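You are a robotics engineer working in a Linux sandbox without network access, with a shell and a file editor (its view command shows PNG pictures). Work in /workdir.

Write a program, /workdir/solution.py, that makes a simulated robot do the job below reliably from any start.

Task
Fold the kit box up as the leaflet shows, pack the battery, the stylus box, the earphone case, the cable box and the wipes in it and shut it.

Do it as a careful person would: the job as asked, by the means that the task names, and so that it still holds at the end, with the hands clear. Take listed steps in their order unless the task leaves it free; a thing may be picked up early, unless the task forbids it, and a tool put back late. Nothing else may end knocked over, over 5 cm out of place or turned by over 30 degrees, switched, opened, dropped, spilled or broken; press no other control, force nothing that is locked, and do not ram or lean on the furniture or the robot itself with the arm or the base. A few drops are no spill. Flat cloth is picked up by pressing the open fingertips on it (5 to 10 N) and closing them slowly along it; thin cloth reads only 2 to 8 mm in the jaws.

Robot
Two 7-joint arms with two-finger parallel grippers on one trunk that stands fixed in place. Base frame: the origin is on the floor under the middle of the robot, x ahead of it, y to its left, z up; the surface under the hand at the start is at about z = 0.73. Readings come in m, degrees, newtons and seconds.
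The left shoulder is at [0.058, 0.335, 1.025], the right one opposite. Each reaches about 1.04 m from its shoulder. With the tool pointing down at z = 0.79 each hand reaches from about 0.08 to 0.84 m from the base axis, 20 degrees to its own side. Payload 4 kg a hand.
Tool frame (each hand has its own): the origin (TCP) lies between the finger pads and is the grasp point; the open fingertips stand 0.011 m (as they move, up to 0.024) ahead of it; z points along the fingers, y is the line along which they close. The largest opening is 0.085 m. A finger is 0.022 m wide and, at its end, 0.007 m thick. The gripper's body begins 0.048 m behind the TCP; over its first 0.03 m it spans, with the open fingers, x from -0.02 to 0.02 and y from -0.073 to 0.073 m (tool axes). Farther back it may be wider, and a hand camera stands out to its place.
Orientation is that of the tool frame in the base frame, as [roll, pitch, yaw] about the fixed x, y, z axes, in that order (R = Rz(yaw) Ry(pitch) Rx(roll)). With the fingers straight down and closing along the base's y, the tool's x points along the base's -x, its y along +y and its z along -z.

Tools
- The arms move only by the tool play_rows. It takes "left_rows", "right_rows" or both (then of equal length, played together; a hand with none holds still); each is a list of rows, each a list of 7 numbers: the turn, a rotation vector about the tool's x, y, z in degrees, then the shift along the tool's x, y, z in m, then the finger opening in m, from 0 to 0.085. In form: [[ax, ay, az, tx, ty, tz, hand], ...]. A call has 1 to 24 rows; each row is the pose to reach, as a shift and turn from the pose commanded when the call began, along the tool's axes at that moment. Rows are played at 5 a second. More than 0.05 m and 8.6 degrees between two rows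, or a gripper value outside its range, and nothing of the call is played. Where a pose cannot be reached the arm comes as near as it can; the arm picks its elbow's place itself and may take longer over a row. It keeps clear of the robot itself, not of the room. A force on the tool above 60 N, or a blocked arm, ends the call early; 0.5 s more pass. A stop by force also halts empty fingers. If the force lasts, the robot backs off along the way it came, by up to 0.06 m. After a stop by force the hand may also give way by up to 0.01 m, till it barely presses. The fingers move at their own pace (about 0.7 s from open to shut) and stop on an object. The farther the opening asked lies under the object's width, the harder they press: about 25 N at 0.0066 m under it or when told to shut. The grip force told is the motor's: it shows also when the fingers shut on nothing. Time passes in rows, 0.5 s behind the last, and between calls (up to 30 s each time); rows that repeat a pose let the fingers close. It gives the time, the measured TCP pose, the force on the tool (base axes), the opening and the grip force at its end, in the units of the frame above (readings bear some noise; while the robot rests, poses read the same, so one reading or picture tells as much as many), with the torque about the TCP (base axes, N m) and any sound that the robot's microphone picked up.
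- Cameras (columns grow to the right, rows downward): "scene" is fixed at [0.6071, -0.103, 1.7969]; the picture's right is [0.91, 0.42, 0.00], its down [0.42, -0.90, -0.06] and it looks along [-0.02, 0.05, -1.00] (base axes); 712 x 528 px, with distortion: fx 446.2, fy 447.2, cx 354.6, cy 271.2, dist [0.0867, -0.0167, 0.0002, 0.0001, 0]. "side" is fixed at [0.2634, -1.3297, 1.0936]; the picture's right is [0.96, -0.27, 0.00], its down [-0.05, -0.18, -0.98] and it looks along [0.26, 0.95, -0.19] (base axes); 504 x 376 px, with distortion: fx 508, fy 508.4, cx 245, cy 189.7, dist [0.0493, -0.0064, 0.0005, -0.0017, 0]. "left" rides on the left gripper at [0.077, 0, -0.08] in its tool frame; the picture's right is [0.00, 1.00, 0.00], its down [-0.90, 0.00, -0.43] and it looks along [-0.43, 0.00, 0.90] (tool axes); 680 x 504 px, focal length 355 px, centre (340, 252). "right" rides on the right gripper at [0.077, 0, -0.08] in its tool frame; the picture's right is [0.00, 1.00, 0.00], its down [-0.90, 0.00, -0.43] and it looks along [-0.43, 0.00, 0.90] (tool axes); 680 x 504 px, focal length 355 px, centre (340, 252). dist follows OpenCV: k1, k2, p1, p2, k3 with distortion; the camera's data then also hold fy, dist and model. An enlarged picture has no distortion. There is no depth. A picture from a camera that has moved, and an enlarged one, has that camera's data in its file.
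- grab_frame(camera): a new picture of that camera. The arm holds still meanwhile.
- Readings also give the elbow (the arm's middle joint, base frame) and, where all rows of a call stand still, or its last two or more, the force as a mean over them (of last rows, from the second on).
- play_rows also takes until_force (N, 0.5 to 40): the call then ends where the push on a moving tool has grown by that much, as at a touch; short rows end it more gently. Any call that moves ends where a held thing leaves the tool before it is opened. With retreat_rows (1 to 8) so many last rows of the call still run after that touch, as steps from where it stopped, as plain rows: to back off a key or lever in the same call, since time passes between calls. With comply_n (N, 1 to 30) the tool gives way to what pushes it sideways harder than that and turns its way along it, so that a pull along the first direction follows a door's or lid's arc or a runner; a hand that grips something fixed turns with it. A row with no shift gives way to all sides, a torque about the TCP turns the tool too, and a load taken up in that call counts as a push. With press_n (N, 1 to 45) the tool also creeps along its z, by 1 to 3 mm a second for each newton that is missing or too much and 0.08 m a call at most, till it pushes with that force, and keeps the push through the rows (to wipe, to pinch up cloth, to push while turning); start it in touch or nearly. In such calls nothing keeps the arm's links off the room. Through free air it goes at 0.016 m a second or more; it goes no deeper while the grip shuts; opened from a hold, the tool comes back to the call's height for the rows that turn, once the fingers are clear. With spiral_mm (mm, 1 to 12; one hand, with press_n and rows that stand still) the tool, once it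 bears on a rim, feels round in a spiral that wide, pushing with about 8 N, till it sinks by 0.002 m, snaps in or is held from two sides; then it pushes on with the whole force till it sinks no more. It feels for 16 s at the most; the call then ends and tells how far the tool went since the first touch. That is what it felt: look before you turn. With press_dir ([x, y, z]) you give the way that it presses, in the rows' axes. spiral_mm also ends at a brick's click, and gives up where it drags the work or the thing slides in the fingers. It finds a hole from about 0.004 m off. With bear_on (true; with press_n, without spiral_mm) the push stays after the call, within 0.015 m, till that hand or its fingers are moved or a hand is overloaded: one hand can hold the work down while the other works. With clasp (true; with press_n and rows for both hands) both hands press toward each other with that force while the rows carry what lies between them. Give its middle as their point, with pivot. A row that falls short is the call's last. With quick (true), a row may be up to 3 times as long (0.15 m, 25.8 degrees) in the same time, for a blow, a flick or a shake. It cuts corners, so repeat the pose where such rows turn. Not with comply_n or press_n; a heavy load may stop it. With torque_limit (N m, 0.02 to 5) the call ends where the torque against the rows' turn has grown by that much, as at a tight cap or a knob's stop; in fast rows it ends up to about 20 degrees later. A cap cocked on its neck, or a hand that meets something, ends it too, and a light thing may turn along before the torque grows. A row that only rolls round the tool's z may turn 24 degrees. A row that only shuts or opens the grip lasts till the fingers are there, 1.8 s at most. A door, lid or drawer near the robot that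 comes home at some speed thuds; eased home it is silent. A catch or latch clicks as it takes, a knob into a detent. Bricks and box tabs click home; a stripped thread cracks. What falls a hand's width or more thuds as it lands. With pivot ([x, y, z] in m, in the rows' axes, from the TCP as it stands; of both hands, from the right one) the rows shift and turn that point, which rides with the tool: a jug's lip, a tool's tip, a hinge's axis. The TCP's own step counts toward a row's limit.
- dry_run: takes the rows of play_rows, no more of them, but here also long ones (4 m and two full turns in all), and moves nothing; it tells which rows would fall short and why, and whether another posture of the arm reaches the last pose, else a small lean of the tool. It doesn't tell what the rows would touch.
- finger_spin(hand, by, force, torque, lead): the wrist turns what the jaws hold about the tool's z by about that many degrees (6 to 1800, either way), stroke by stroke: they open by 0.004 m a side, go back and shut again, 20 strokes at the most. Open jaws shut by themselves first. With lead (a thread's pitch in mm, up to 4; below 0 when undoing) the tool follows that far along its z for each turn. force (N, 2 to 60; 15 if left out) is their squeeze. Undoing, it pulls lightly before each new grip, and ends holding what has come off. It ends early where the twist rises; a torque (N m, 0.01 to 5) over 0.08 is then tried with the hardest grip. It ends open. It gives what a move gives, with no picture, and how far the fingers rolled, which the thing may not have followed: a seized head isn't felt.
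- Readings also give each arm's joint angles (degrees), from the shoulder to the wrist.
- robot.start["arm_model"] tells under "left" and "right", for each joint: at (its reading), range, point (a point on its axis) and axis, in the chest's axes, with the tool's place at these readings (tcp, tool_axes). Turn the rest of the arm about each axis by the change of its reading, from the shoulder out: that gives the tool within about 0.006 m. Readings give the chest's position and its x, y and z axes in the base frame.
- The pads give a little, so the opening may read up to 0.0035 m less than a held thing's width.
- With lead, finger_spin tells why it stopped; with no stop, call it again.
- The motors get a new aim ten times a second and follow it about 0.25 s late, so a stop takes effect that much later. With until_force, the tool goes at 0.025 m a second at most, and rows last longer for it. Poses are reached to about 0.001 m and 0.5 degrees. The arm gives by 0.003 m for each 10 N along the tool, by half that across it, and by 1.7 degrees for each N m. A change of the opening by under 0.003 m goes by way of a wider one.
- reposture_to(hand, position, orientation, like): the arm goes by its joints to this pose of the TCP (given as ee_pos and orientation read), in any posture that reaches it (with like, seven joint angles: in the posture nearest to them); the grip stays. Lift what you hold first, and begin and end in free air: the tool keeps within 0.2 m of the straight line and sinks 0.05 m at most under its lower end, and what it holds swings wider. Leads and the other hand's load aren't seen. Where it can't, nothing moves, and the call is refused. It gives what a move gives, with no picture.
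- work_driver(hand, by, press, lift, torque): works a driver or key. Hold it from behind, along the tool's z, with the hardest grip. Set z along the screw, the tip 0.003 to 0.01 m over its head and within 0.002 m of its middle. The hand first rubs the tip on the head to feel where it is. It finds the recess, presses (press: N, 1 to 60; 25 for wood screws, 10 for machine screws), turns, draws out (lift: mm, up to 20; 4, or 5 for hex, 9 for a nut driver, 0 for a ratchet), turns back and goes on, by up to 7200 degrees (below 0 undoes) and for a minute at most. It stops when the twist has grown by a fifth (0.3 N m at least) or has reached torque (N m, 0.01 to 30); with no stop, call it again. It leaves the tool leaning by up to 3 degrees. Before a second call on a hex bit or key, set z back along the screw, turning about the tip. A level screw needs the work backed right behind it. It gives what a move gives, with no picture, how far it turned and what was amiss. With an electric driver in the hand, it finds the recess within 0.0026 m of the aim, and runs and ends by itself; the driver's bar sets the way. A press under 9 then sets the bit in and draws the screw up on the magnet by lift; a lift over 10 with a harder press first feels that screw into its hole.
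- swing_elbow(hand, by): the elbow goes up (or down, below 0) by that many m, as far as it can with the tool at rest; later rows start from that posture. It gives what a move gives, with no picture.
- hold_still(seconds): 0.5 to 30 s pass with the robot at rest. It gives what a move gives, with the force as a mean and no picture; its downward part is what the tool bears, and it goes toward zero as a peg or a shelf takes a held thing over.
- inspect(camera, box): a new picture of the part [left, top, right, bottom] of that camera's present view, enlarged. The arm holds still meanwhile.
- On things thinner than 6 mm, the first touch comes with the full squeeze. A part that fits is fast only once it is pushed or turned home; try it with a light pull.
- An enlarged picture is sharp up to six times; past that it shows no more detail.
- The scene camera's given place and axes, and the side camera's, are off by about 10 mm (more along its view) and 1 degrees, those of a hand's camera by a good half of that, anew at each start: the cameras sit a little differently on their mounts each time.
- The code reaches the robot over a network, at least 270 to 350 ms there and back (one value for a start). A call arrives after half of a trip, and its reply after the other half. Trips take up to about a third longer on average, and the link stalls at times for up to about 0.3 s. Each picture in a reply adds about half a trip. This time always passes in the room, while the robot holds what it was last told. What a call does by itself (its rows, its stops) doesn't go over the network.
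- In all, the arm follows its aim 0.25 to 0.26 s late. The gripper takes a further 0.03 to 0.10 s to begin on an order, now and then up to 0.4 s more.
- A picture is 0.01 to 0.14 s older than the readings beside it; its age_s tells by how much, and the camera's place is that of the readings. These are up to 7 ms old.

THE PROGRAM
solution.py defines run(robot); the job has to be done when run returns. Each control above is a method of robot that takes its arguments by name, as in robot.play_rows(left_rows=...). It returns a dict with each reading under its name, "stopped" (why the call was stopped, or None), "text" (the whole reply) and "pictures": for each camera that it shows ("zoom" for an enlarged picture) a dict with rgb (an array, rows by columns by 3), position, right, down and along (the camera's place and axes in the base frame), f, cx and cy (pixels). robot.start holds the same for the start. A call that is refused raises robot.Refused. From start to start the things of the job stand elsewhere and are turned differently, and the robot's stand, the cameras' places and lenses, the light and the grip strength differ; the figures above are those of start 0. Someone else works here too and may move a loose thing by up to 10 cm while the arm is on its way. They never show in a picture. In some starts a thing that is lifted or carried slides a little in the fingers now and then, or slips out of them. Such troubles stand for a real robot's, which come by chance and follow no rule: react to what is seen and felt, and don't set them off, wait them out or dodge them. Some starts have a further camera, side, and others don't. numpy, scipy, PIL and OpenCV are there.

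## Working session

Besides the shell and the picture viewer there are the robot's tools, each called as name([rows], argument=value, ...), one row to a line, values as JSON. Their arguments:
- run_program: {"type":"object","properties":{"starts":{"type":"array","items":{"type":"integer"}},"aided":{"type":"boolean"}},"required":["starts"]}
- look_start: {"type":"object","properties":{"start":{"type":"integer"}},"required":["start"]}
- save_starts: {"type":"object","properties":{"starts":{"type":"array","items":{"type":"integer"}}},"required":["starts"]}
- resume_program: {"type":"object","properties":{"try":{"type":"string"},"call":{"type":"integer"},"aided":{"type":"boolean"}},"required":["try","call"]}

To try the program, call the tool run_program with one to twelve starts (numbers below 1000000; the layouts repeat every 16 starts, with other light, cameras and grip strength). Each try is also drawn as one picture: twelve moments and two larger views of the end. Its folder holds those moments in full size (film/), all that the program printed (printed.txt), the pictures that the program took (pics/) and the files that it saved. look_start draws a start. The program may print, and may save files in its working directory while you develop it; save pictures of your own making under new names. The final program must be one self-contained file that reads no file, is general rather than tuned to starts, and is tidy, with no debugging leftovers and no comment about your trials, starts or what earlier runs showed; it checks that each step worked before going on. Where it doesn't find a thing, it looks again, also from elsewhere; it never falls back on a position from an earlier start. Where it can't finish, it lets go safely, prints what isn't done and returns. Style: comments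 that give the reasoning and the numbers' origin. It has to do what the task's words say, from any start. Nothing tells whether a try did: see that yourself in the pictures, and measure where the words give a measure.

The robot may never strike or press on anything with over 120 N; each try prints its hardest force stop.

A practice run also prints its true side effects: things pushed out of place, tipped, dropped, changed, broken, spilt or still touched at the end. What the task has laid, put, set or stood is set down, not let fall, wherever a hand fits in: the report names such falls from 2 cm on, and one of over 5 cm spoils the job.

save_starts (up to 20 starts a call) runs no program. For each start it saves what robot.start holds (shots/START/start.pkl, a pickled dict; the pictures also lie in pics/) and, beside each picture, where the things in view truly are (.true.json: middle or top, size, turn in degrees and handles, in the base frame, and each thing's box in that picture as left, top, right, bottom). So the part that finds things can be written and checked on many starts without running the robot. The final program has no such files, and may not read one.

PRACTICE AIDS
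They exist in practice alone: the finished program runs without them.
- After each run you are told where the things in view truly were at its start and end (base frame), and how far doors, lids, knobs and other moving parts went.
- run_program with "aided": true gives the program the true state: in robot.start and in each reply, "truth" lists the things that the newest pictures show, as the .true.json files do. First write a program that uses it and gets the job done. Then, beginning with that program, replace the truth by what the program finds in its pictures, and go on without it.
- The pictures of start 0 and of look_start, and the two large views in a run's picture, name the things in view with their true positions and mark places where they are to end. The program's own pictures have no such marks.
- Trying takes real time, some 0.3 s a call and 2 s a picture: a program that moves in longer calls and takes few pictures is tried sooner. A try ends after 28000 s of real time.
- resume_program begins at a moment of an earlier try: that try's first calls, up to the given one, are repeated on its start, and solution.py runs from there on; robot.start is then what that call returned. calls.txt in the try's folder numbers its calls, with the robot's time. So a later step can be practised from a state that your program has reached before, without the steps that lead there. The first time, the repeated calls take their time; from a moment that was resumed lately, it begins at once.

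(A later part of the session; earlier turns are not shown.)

```bash
cd /workdir && ls && wc -l src/*.py dev/*.py
```

```text
dev
pics
runs
shots
solution.py
src
start0
tmp.png
   270 src/a_motion.py
   301 src/b_see.py
   511 src/c_fold.py
   181 src/d_pack.py
    23 src/e_main.py
    31 dev/S.py
    75 dev/dbg.py
    22 dev/e1.py
    55 dev/e10.py
    11 dev/e11.py
     7 dev/e12.py
    11 dev/e13.py
    22 dev/e2.py
    31 dev/e3.py
    21 dev/e4.py
    23 dev/e5.py
     4 dev/e6.py
    19 dev/e7.py
     5 dev/e8.py
    39 dev/e9.py
     5 dev/ed.py
    22 dev/fitc.py
     0 dev/full.py
    15 dev/kin.py
    19 dev/layouts.py
   135 dev/lib.py
    70 dev/mock.py
    99 dev/prim.py
    11 dev/t1.py
    19 dev/t10.py
    12 dev/t11.py
    19 dev/t12.py
    10 dev/t13.py
    25 dev/t2.py
    17 dev/t3.py
    16 dev/t4.py
    27 dev/t5.py
    15 dev/t6.py
     6 dev/t7.py
    22 dev/t8.py
    22 dev/t9.py
    27 dev/vis.py
    17 dev/x1.py
    11 dev/x2.py
  2303 total
```

```bash
cd /workdir && cat src/a_motion.py
```

```text
import itertools
import math
import re
from collections import namedtuple
from contextlib import suppress

import cv2
import numpy as np
from scipy.ndimage import map_coordinates
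from scipy.spatial import ConvexHull
from scipy.spatial.transform import Rotation

# Lengths are in mm, angles in degrees and forces in N; metres appear only in calls to the robot.
TABLE = 730.0
UP = np.array([0.0, 0.0, 1.0])
SHOULDER = {"left": np.array([58.0, 335.0, 1025.0]), "right": np.array([58.0, -335.0, 1025.0])}
OTHER = {"left": "right", "right": "left"}
# Headings of the hand that its last joint allows, with some margin.
HEADINGS = {"left": (-205, 105), "right": (-95, 205)}


class Trouble(Exception):
    """A step did not work and cannot be mended."""


class OutOfReach(Trouble):
    """A hand stopped well short of its place."""


def vec(*values):
    return np.array(values, float)


def sin(angle):
    return math.sin(math.radians(angle))


def cos(angle):
    return math.cos(math.radians(angle))


def turn(axis, angle):
    return Rotation.from_rotvec(np.asarray(axis, float) * angle, degrees=True).as_matrix()


def pointing(heading, lean=0.0, toward=0.0):
    """Fingers down, camera side toward `heading`; the wrist then leans to the azimuth `toward`."""
    return turn([-sin(toward), cos(toward), 0], lean) @ turn(UP, heading) @ np.diag([1.0, -1.0, -1.0])


def finger_reach(opening):
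    """How far the fingertips stand ahead of the TCP: 57 mm links swing them from 24 (shut) to 11 (open)."""
    return math.sqrt(57.0 ** 2 - (opening / 2 - 6.5) ** 2) - 32.7


def lowest_corner(attitude, opening):
    """How far below the middle of the fingertips their lowest corner lies (pads 22 mm wide, 6 thick)."""
    return 11 * abs(attitude[2, 0]) + (6 + opening / 2) * abs(attitude[2, 1])


def lean_for_reach(hand, tip, attitude):
    """Leans the tool about its tip just enough to keep the wrist 262 to 708 mm from the shoulder.

    The arm's own limits, from its model, are 243 and 735 mm; the wrist lies 333 mm behind the tip.
    A lean about the line along which the jaws close leaves the pads upright, so that one is preferred.
    """
    for _ in range(100):
        out = tip - 333 * attitude[:, 2] - SHOULDER[hand]
        span = np.linalg.norm(out)
        if 262 <= span <= 708:
            break
        axis = vec(-out[1], out[0], 0)
        axis = axis + 15 * attitude[:, 1] * (axis @ attitude[:, 1])
        attitude = turn(axis / np.linalg.norm(axis), 0.5 if span < 262 else -0.5) @ attitude
    return attitude


class Frame:
    """A frame on the table top: its origin in base x, y and its yaw."""

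    def __init__(self, x=0.0, y=0.0, yaw=0.0):
        self.origin = vec(x, y, TABLE)
        self.yaw = yaw

    @property
    def axes(self):
        return turn(UP, self.yaw)

    def to_base(self, point):
        return self.origin + np.asarray(point, float) @ self.axes.T

    def to_local(self, point):
        return (np.asarray(point, float) - self.origin) @ self.axes


BASE = Frame()

# A waypoint: where the fingertips are to be, the tool's attitude, the opening, and the force that is
# expected on the fingertips there. What is None stays as it was; STAY repeats the pose for one row.
To = namedtuple("To", "tip attitude opening load", defaults=(None, None, None, (0, 0, 0)))
STAY = To()


class Arms:
    """Moves the fingertips along waypoints that are given in a table frame."""

    def __init__(self, robot):
        self.robot = robot
        self.now = robot.start
        self.clicks = 0
        self.aim, self.wanted, self.opening = {}, {}, {}
        for hand in SHOULDER:
            self.take_aim(hand)
            self.wanted[hand] = self.aim[hand][1]
            self.opening[hand] = min(85.0, max(0.0, self.width(hand)))

    def pose(self, hand):
        attitude = Rotation.from_euler("xyz", self.now[hand + "_orientation"], degrees=True)
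        return 1000 * np.array(self.now[hand + "_ee_pos"]), attitude.as_matrix()

    def width(self, hand):
        return 1000 * self.now[hand + "_gripper_width"]

    def force(self, hand):
        return np.array(self.now[hand + "_ft_force"], float)

    def tip(self, hand):
        position, attitude = self.pose(hand)
        opening = self.width(hand)
        return position + attitude[:, 2] * finger_reach(opening) - UP * lowest_corner(attitude, opening)

    def heading(self, hand):
        attitude = self.wanted[hand]
        heading = math.degrees(math.atan2(attitude[1, 0] + attitude[0, 1], attitude[0, 0] - attitude[1, 1]))
        middle = np.mean(HEADINGS[hand])
        return middle + (heading - middle + 180) % 360 - 180

    def take_aim(self, hand):
        self.aim[hand] = self.pose(hand)

    @staticmethod
    def give(hand, point):
        """The arm's measured compliance (mm/N). It grows with the reach, and a lift also swings the tip outward."""
        out = (point - SHOULDER[hand]) / 1000
        reach = math.hypot(out[0], out[1])
        swing, lift = max(0.28, 0.42 * reach), max(0.7, 0.3 + 1.18 * reach ** 2)
        axes = turn(UP, math.degrees(math.atan2(out[1], out[0])))
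        return axes @ np.array([[0.7, 0, swing], [0, 0.78, 0], [swing, 0, lift]]) @ axes.T

    def _goals(self, hand, way, frame, from_touch, bend):
        position, attitude = self.aim[hand]
        opening, bias = self.opening[hand], 0.0

        def tcp_for(tip):
            return tip + UP * lowest_corner(attitude, opening) - attitude[:, 2] * finger_reach(opening)

        if from_touch:
            bias = position - tcp_for(self.tip(hand)) + self.give(hand, self.tip(hand)) @ self.force(hand)
        goals = [(position, attitude, opening)]
        for point in way:
            if point.attitude is not None:
                self.wanted[hand] = frame.axes @ point.attitude
            if point.opening is not None:
                opening = point.opening
            if point.tip is not None:
                tip = frame.to_base(point.tip)
                attitude = lean_for_reach(hand, tip, self.wanted[hand])
                past = bias - self.give(hand, tip) @ frame.axes @ np.asarray(point.load, float)
                position = tcp_for(tip) + past * bend / max(bend, np.linalg.norm(past))
            goals.append((position, attitude, opening))
        return goals

    def move(self, frame, ways, step=45.0, touching=(), bend=29.0, **options):
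        """Plays the hands' waypoints side by side in rows of at most `step` mm and 8 degrees.

        The arm is soft, so it is aimed past each point by what the point's load will bend it, but by no more
        than `bend`: stretched out, an arm that stays over 30 mm from its aim counts as blocked.
        For the hands in `touching`, the compliance model's present error is taken out of the whole way.
        Returns False if a force ended the move early.
        """
        count = max(len(way) for way in ways.values())
        goals = {hand: self._goals(hand, list(way) + [STAY] * (count - len(way)), frame, hand in touching, bend)
                 for hand, way in ways.items()}
        poses = {hand: [] for hand in ways}
        for leg in range(count):
            legs = {hand: (*goals[hand][leg][:2], *goals[hand][leg + 1]) for hand in ways}
            swings = {hand: Rotation.from_matrix(a1 @ a0.T).as_rotvec(degrees=True)
                      for hand, (_, a0, _, a1, _) in legs.items()}
            rows = max(max(np.linalg.norm(p1 - p0) / step, np.linalg.norm(swings[hand]) / 8.0)
                       for hand, (p0, _, p1, _, _) in legs.items())
            rows = max(1, math.ceil(rows - 1e-6))
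            for hand, (p0, a0, p1, _, opening) in legs.items():
                poses[hand] += [(p0 + (p1 - p0) * k / rows, turn(swings[hand], k / rows) @ a0, opening)
                                for k in range(1, rows + 1)]
        for first in range(0, len(next(iter(poses.values()))), 24):
            if not self._play({hand: rows[first:first + 24] for hand, rows in poses.items()}, options):
                return False
        return True

    def _play(self, poses, options):
        rows = {}
        for hand, way in poses.items():
            p0, a0 = self.aim[hand]
            rows[hand + "_rows"] = [[*Rotation.from_matrix(a0.T @ a).as_rotvec(degrees=True).tolist(),
                                     *(a0.T @ (p - p0) / 1000).tolist(), opening / 1000] for p, a, opening in way]
        self.now = self.robot.play_rows(**rows, **options)
        self.clicks += self.now.get("heard", "").count("click")
        # A row that falls short is the call's last. After that or a stop, rows count from where the hand has got to.
        short = {key.split()[0]: int(re.search(r"\d+", text)[0]) for key, text in self.now.items() if "out of reach" in key}
        for hand, way in poses.items():
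            *self.aim[hand], self.opening[hand] = way[min(short.values(), default=0) - 1]
        for hand in SHOULDER if self.now["stopped"] else short:
            self.take_aim(hand)
        for hand in short:
            self.wanted[hand] = self.aim[hand][1]
        if short and any(np.linalg.norm(self.aim[hand][0] - way[-1][0]) > 20 for hand, way in poses.items()):
            raise OutOfReach(f"the {' and '.join(short)} hand cannot reach its place")
        return not self.now["stopped"]

    def rise(self, hand, height):
        """Lifts the fingertips straight up to at least that height over the table, and tells where they then are."""
        tip = BASE.to_local(self.tip(hand))
        if tip[2] < height - 5:
            tip[2] = height
            self.move(BASE, {hand: [To(tip)]})
        return tip

    def travel(self, hand, frame, tip, heading, lean=0.0, toward=0.0, opening=None):
        """Goes straight to a point and turns the way that the last joint can go, which may be the long way round."""
        start, first = frame.to_local(self.tip(hand)), self.heading(hand) - frame.yaw
        count = 1 + int(abs(heading - first) / 120)
        way = []
        for share in np.arange(1, count + 1) / count:
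            back = (heading - first) * (share - 1)
            way.append(To(start + (tip - start) * share, pointing(heading + back, lean, toward + back), opening))
        try:
            return self.move(frame, {hand: way})
        except OutOfReach:
            # The elbow has drifted till a joint came to its end. High above the things, the arm takes a fresh posture.
            goal = frame.to_base(tip)
            self.reposture(hand, vec(*goal[:2], TABLE + self.rise(hand, 220)[2]), frame.axes @ way[-1].attitude)
            return self.move(frame, {hand: way[-1:]})

    def reposture(self, hand, tip, attitude):
        """Goes by the joints to a posture with the elbow up and outward, and the last joint far from its ends."""
        reachable = lean_for_reach(hand, tip, attitude)
        self.now = self.robot.reposture_to(
            hand=hand, position=((tip - reachable[:, 2] * finger_reach(self.opening[hand])) / 1000).tolist(),
            orientation=Rotation.from_matrix(reachable).as_euler("xyz", degrees=True).tolist(), like=[-20, 23, -54, 98, 19, 70, -38])
        self.take_aim(hand)
        self.wanted[hand] = attitude

    def park(self, hands=SHOULDER):
        """Takes the hands high up and to their own sides, out of the scene camera's view of the work."""
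        for hand in hands:
            self.rise(hand, 250)
        self.move(BASE, {hand: [To((380, 420 * np.sign(SHOULDER[hand][1]), 290))] for hand in hands})

    def withdraw(self):
        """Sets down by touch whatever is in the jaws, lets go of it and lifts the hands clear."""
        for hand in SHOULDER:
            self.wanted[hand] = self.aim[hand][1]
            if self.width(hand) > self.opening[hand] + 1.5:
                self.move(BASE, {hand: [To((*self.tip(hand)[:2], 2))]}, until_force=4)
                self.move(BASE, {hand: [To(opening=min(85, self.width(hand) + 12)), STAY, STAY]})
            self.rise(hand, 200)

    def home(self, aside):
        for hand, side in (("left", 1), ("right", -1)):
            self.reposture(hand, vec(400, aside * side, TABLE + 280), pointing(0))
```

```bash
cd /workdir && cat src/b_see.py
```

```text
# The blank as measured in the pictures. Box frame: origin under the floor's middle, X along the walls and
# away from the robot, Y toward the front wall. Creases lie in the middle of the 3 mm card.
CARD = 3.0
HALF_X, HALF_Y = 116.5, 76.5
WALL = 45.0
WALL_TOP = 6.6
EAR_Y = 73.0
INNER = 43.5
LID_X, LID_END = 113.0, -265.0
WING = 36.0
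TUCK = 37.0
PANEL = -LID_END - HALF_Y


def strip(half_width, y0, y1):
    return [(-half_width, y0), (half_width, y0), (half_width, y1), (-half_width, y1)]


# Each panel: the one it hangs on, and its flat outline, which begins with the crease. Paired ones are given for +X.
PANELS = {
    "floor": (None, strip(HALF_X, -HALF_Y, HALF_Y)),
    "front wall": ("floor", strip(HALF_X, HALF_Y, HALF_Y + WALL)),
    "wall top": ("front wall", strip(HALF_X, HALF_Y + WALL, HALF_Y + WALL + WALL_TOP)),
    "inner wall": ("wall top", strip(112.5, HALF_Y + WALL + WALL_TOP, HALF_Y + WALL + WALL_TOP + INNER)),
    "back wall": ("floor", strip(HALF_X, -HALF_Y, -HALF_Y - WALL)),
    "lid": ("back wall", strip(LID_X, -HALF_Y - WALL, LID_END)),
    "tuck flap": ("lid", [(-107.5, LID_END), (107.5, LID_END), (96.5, LID_END - TUCK), (-96.5, LID_END - TUCK)]),
}
for _side in (1, -1):
    for _name, _parent, _outline in (
            ("side", "floor", [(HALF_X, -EAR_Y), (HALF_X, EAR_Y), (HALF_X + WALL, EAR_Y), (HALF_X + WALL, -EAR_Y)]),
            ("front ear", ("side", _side), [(119, EAR_Y), (160, EAR_Y), (160, 113), (150, 131.5), (119, 131.5)]),
            ("back ear", ("side", _side), [(119, -EAR_Y), (160, -EAR_Y), (160, -107), (150, -125.5), (119, -125.5)]),
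            ("tab", "inner wall", [(47, 171.6), (81, 171.6), (78, 174.4), (50, 174.4)]),
            ("wing", "lid", [(LID_X, -128), (LID_X, -257.5), (LID_X + WING, -247), (LID_X + WING, -175), (144, -158), (132, -141)])):
        PANELS[_name, _side] = (_parent, [(_side * x, y) for x, y in _outline])


class Model:
    """A thing's colour and its shape: convex slabs, each an array [variant, face, corner, xyz].

    The first variant is the likeliest shape; any others are its extremes, as a flap may spring back more or less.
    """

    def __init__(self, colour, slabs, spacing, rounding):
        self.colour, self.slabs, self.spacing, self.rounding = colour, slabs, spacing, rounding
        self.size = max(np.abs(slab[..., :2]).max() for slab in slabs)
        points, ahead = [], []
        for slab in slabs:
            for face, corner in itertools.product(range(2), range(slab.shape[2])):
                a, b = slab[:, face, corner - 1], slab[:, face, corner]
                length = np.linalg.norm(b[0] - a[0])
                for along in np.arange(3, length - 3, spacing):
                    points.append(a + (b - a) * along / length)
                    ahead.append(a[0] + (b - a)[0] * (along + 1) / length)
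        self.points, self.ahead = np.stack(points, axis=1), np.array(ahead)

    def clearance(self, view, frame, spots, variants=1):
        """How far spots of the table lie outside the model's silhouette in a view."""
        hulls = [ConvexHull(view.cast(frame.to_base(slab[:variants].reshape(-1, 3)))).equations for slab in self.slabs]
        return np.min([(spots @ hull[:, :2].T + hull[:, 2]).max(axis=-1) for hull in hulls], axis=0)

    def silhouette(self, view, frame):
        """The model's points on its silhouette, the outward normals there, and by how much each may be off."""
        spots = view.cast(frame.to_base(self.points))
        normals = (view.cast(frame.to_base(self.ahead)) - spots[0]) @ [[0, 1], [-1, 0]]
        normals /= np.linalg.norm(normals, axis=1, keepdims=True)
        steps = vec(1, 4, 8)[:, None]
        out, back = ((self.clearance(view, frame, spots[0] + way * steps[..., None] * normals) > 0.8 * steps - 0.5).all(axis=0)
                     for way in (1, -1))
        doubt = np.maximum(np.ptp((spots * normals).sum(axis=-1), axis=0) / 2, -self.clearance(view, frame, spots[0], None))
        on = out != back
        return self.points[0, on], np.where(out[:, None], normals, -normals)[on], doubt[on]


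def box_model(folds):
    """The box with its creases folded as given: panel name -> (angle, uncertainty); the others lie flat."""
    def folded(name, points, errors):
        parent, outline = PANELS[name]
        if parent is None:
            return points
        a, b, c = (vec(*corner, CARD / 2) for corner in outline[:3])
        axis = (b - a) / np.linalg.norm(b - a) * np.sign(np.cross(b - a, c - a)[2])
        angle, uncertainty = folds.get(name, (0, 0))
        return folded(parent, a + (points - a) @ turn(axis, angle + errors[0] * uncertainty).T, errors[::-1])

    slabs = []
    for name, (_, outline) in PANELS.items():
        flat = np.array([[(*corner, z) for corner in outline] for z in (0, CARD)], float)
        slabs.append(np.array([folded(name, flat, errors) for errors in [(0, 0), *itertools.product((-1, 1), repeat=2)]]))
    return Model(CARD_COLOUR, slabs, spacing=5, rounding=0.02)


def block_model(thing, base=CARD / 2):
    """A thing that lies along its frame's X; by default it may lie on the table or on the card."""
    width, length, height = thing.size
    slab = [[(x, y, base + z) for x, y in strip(length / 2, -width / 2, width / 2)] for z in (0, height)]
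    return Model(thing.colour, [np.array([slab], float)], spacing=2, rounding=1.0)


# Colours are (red - green, blue - green) over the mean of the three, once the table has been made grey.
CARD_COLOUR = (0.175, -0.22)
WHITE = (0.0, 0.0)


class View:
    """A picture that is read on the plane of the table, with the camera's mounting error taken out."""

    def __init__(self, camera, picture, mount, grey=None):
        """`grey` is the table's colour in an earlier picture of this camera; each camera has its own cast."""
        self.camera, self.picture = camera, picture
        self.rgb = cv2.GaussianBlur(np.asarray(picture["rgb"], np.float32), (0, 0), 0.7)
        self.remount(mount)
        table = self.read(np.mgrid[300:750:12, -500:400:12].T.reshape(-1, 2).astype(float))
        table = table[table.min(axis=1) > 45]
        if grey is None:
            # In a wide view, card and floor are warmer than the table, and under a tenth of it is cooler.
            by_warmth = table[np.argsort((table[:, 0] - table[:, 2]) / table.sum(axis=1))]
            grey = np.median(by_warmth[len(table) // 10:len(table) // 5], axis=0)
        table = table[np.ptp(table / grey, axis=1) < 0.13 * (table / grey).max(axis=1)]
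        self.grey = np.median(table, axis=0) if len(table) > 10 else grey

    def remount(self, mount):
        """`mount` is the camera's shift (mm) and turn (degrees) along its own axes."""
        axes = np.array([self.picture[key] for key in ("right", "down", "along")], float)
        self.position = 1000 * np.asarray(self.picture["position"], float) + mount[:3] @ axes
        self.axes = turn(mount[3:], 1) @ axes

    def cast(self, points):
        """The spots of the table that points of the room hide."""
        rays = points - self.position
        return self.position[:2] + rays[..., :2] * (TABLE - self.position[2]) / np.minimum(rays[..., 2:], -10)

    def rays(self, spots):
        return (np.dstack([spots[..., 0], spots[..., 1], 0 * spots[..., 0] + TABLE]).reshape(*spots.shape[:-1], 3)
                - self.position) @ self.axes.T

    def read(self, spots):
        """The colours at spots of the table; NaN outside the picture."""
        x, y, z = np.moveaxis(self.rays(spots), -1, 0)
        x, y = x / np.maximum(z, 1), y / np.maximum(z, 1)
        k1, k2, p1, p2, k3 = self.picture.get("dist", np.zeros(5))
        r2 = np.minimum(x * x + y * y, 3)
        radial = 1 + r2 * (k1 + r2 * (k2 + r2 * k3))
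        x, y = x * radial + 2 * p1 * x * y + p2 * (r2 + 2 * x * x), y * radial + p1 * (r2 + 2 * y * y) + 2 * p2 * x * y
        pixels = [self.picture.get("fy", self.picture["f"]) * y + self.picture["cy"] - 0.5,
                  self.picture["f"] * x + self.picture["cx"] - 0.5]
        return np.stack([map_coordinates(self.rgb[..., k], pixels, order=1, cval=np.nan) for k in range(3)], axis=-1)

    def tint(self, spots):
        rgb = self.read(spots) / self.grey
        light = rgb.mean(axis=-1)
        return (rgb[..., ::2] - rgb[..., 1:2]) / (light[..., None] + 0.03), light

    def likeness(self, spots, colour, linear=False):
        """0 for the table, 1 for the colour. Shadows leave the tint as it is; white is told by its brightness.

        The `linear` form grows with the light, so that a blurred edge has its steepest step in the right place.
        """
        tint, light = self.tint(spots)
        if colour == WHITE:
            level = np.clip((light - 1.05) / 0.3, -3 * linear, 1 + 2 * linear)
            return level * np.clip(3 - np.linalg.norm(tint, axis=-1) / 0.08, 0, 1)
        along, across = np.moveaxis(tint @ [[colour[0], -colour[1]], [colour[1], colour[0]]] / np.dot(colour, colour), -1, 0)
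        level = along * light if linear else np.clip(2 * along - 0.6, 0, 1)
        return level * np.clip(2.5 - 6 * np.abs(across), 0, 1) * np.clip(5 - 2.5 * along, 0, 1)

    def spill(self, model, frame):
        """The share of a band, 5 to 13 mm outside the model's silhouette, that shows the model's colour."""
        points, normals, doubt = model.silhouette(self, frame)
        spots = self.cast(frame.to_base(points)) + (vec(5, 9, 13)[:, None] + doubt)[..., None] * normals
        return np.nan_to_num(self.likeness(spots, model.colour)).mean()

    def edges(self, model, frame, reach):
        """Looks across the silhouette, `reach` mm either way, for the step from the model's colour to another."""
        points, normals, doubt = model.silhouette(self, frame)
        offsets = np.arange(-reach - 3, reach + 3.1, 0.5)
        spots = self.cast(frame.to_base(points))
        profiles = self.likeness(spots[:, None] + offsets[:, None] * normals[:, None], model.colour, linear=True)
        gaps = offsets[6:-6, None] - offsets
        kernel = gaps * np.exp(-gaps ** 2 / 3) * (np.abs(gaps) <= 3)
        steps = np.nan_to_num(profiles) @ (kernel / kernel[0].clip(0).sum()).T
        steps[np.isnan(profiles) @ (np.abs(gaps) <= 3).T] = 0
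        best = np.argmax(steps * (1 - 0.4 * np.abs(offsets[6:-6]) / reach), axis=1)
        peak = steps.clip(0) ** 4 * (np.abs(np.arange(steps.shape[1]) - best[:, None]) <= 3)
        found = steps[np.arange(len(best)), best] > 0.2
        offset = (peak @ offsets[6:-6])[found] / peak.sum(axis=1)[found]
        return points[found], normals[found], self.rays(spots[found] + offset[:, None] * normals[found]), doubt[found]

    def search(self, model, middle, span, yaws):
        """The pose within `span` of `middle` where the model's colour best fills its silhouette and ends there."""
        cell, band = model.size / 60 + 1.2, model.size / 20 + 7

        def grid(half):
            x, y = (np.arange(-math.ceil(h / cell), math.ceil(h / cell) + 1) * cell for h in half)
            return middle + np.stack(np.meshgrid(x, y, indexing="ij"), axis=-1)

        margin = np.full(2, 1.25 * model.size + 2 * band)
        scene = np.nan_to_num(self.likeness(grid(span + margin), model.colour)).astype(np.float32)
        best = (-1.0, None)
        for yaw in yaws:
            clear = model.clearance(self, Frame(*middle, yaw), grid(margin))
            inside, ring = clear < -1, (clear > 1) & (clear < band)
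            scores = cv2.matchTemplate(scene, np.float32(inside / inside.sum() - ring / ring.sum()), cv2.TM_CCORR)
            shift = (np.unravel_index(scores.argmax(), scores.shape) - (vec(*scores.shape) - 1) / 2) * cell
            if scores.max() > best[0]:
                best = (scores.max(), Frame(*(middle + shift), yaw))
        return best


class Eyes:
    """Takes pictures and fits models to them. The flat blank also serves to calibrate the three cameras."""

    CAMERAS = ("scene", "left", "right")

    def __init__(self, robot):
        self.robot = robot
        self.scene = robot.start["pictures"]["scene"]
        self.mounts = np.zeros((3, 6))
        spread = vec(10, 10, 20, 1, 1, 1, *[6, 6, 6, 0.6, 0.6, 0.6] * 2)
        self.knowledge = np.diag(spread ** -2)
        self.greys = {camera: View(camera, robot.start["pictures"][camera], np.zeros(6)).grey for camera in self.CAMERAS}

    def view(self, camera, picture=None):
        picture = picture or self.robot.grab_frame(camera=camera)["pictures"][camera]
        return View(camera, picture, self.mounts[self.CAMERAS.index(camera)], self.greys[camera])

    def close_up(self, middle, half):
        """The scene camera's enlarged picture of a square of the table."""
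        whole = self.view("scene", self.scene)
        x, y, z = whole.rays(middle + half * np.array([(1, 0), (0, 1), (-1, 0), (0, -1)])).T
        height, width = whole.rgb.shape[:2]
        u = np.clip(whole.picture["f"] * x / z + whole.picture["cx"], 0, width)
        v = np.clip(whole.picture["f"] * y / z + whole.picture["cy"], 0, height)
        reply = self.robot.inspect(camera="scene", box=[int(u.min()), int(v.min()), int(u.max()), int(v.max())])
        return self.view("scene", reply["pictures"]["zoom"])

    def fit(self, model, frame, views, reaches, calibrate=False):
        """Moves a model till its silhouette lies on the edges in the views.

        Returns the pose and its support: how many mm of edge hold it in its least sure direction.
        The unknowns are x, y, yaw, a swell of the outline by blur or rounded edges, and the cameras' mounts.
        """
        x = prior = vec(*frame.origin[:2], frame.yaw, 0, *self.mounts.ravel())
        free = len(x) if calibrate else 4
        known = np.zeros((free, free))
        known[:4, :4] = np.diag(vec(reaches[0], reaches[0], 60 * reaches[0] / model.size, model.rounding) ** -2)
        known[4:, 4:] = self.knowledge[:free - 4, :free - 4]

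        def misfit(x):
            gaps = []
            for view, (points, normals, rays, _) in zip(views, seen):
                view.remount(x[4:].reshape(3, 6)[self.CAMERAS.index(view.camera)])
                gap = view.cast(view.position + rays @ view.axes) - view.cast(Frame(*x[:3]).to_base(points))
                gaps.append((gap * normals).sum(axis=1) - x[3])
            return np.concatenate(gaps)

        for reach in reaches:
            seen = [view.edges(model, Frame(*x[:3]), reach) for view in views]
            slopes = np.column_stack([(misfit(x + 0.01 * unit) - misfit(x)) / 0.01 for unit in np.eye(len(x))[:free]])
            gaps, step = misfit(x), np.zeros(free)
            trust = 1 / (1 + (np.concatenate([doubt for *_, doubt in seen]) / (1 + reach / 10)) ** 2)
            for scale in np.geomspace(2 * reach, 1.5 + reach / 5, 8):
                weights = trust * (1 + ((gaps + slopes @ step) / scale) ** 2) ** -2
                shown = slopes.T * weights @ slopes
                step = -np.linalg.solve(shown / 4 + known, slopes.T * weights @ gaps / 4 + known @ (x - prior)[:free])
            x = x + np.pad(step, (0, len(x) - free))
            misfit(x)
        per_mm = vec(1, 1, 100 / model.size)
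        support = model.spacing * np.linalg.eigvalsh(shown[:3, :3] * per_mm * per_mm[:, None])[0]
        if calibrate and support > 100:
            self.mounts = x[4:].reshape(3, 6)
            self.knowledge = np.linalg.inv(np.linalg.inv(shown / 4 + known)[4:, 4:])
        return Frame(*x[:3]), support

    def find(self, model, view, middle, span):
        """Finds a block that lies within `span` of `middle`. Returns its pose, or None."""
        score, frame = view.search(model, middle, span, range(0, 180, 12))
        if score > 0.25:
            score, frame = view.search(model, frame.origin[:2], vec(16, 16), frame.yaw + np.arange(-9, 10, 3))
            frame, support = self.fit(model, frame, [view], (5, 3))
            note("find", score, support)
            if score > 0.35 and support > 10:
                return frame
        return None

    @staticmethod
    def table_edge(views, box):
        """The table's front edge lies across the robot: coming from the blank, it is the first line where grey ends."""
        x, y = box.origin[0] + np.arange(-330, -60, 2.0), box.origin[1] + np.arange(-330, 450, 4.0)
        votes = 0
        for view in views:
            tint, light = view.tint(np.stack(np.meshgrid(x, y, indexing="ij"), axis=-1))
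            grey = (np.linalg.norm(tint, axis=-1) < 0.045) & (np.abs(light - 1) < 0.3)
            looks = cv2.blur(np.dstack([4 * tint, light]), (5, 1))
            steps = np.nan_to_num(np.linalg.norm(looks[4:-4] - looks[:-8], axis=-1)).clip(0.05, 0.25) - 0.05
            votes = votes + (steps * (grey[5:-3] & grey[8:])).sum(axis=1)
        lines = np.flatnonzero(votes >= 0.6 * votes.max())
        return float(x[2 + lines[lines >= lines[-1] - 5]].mean())
```

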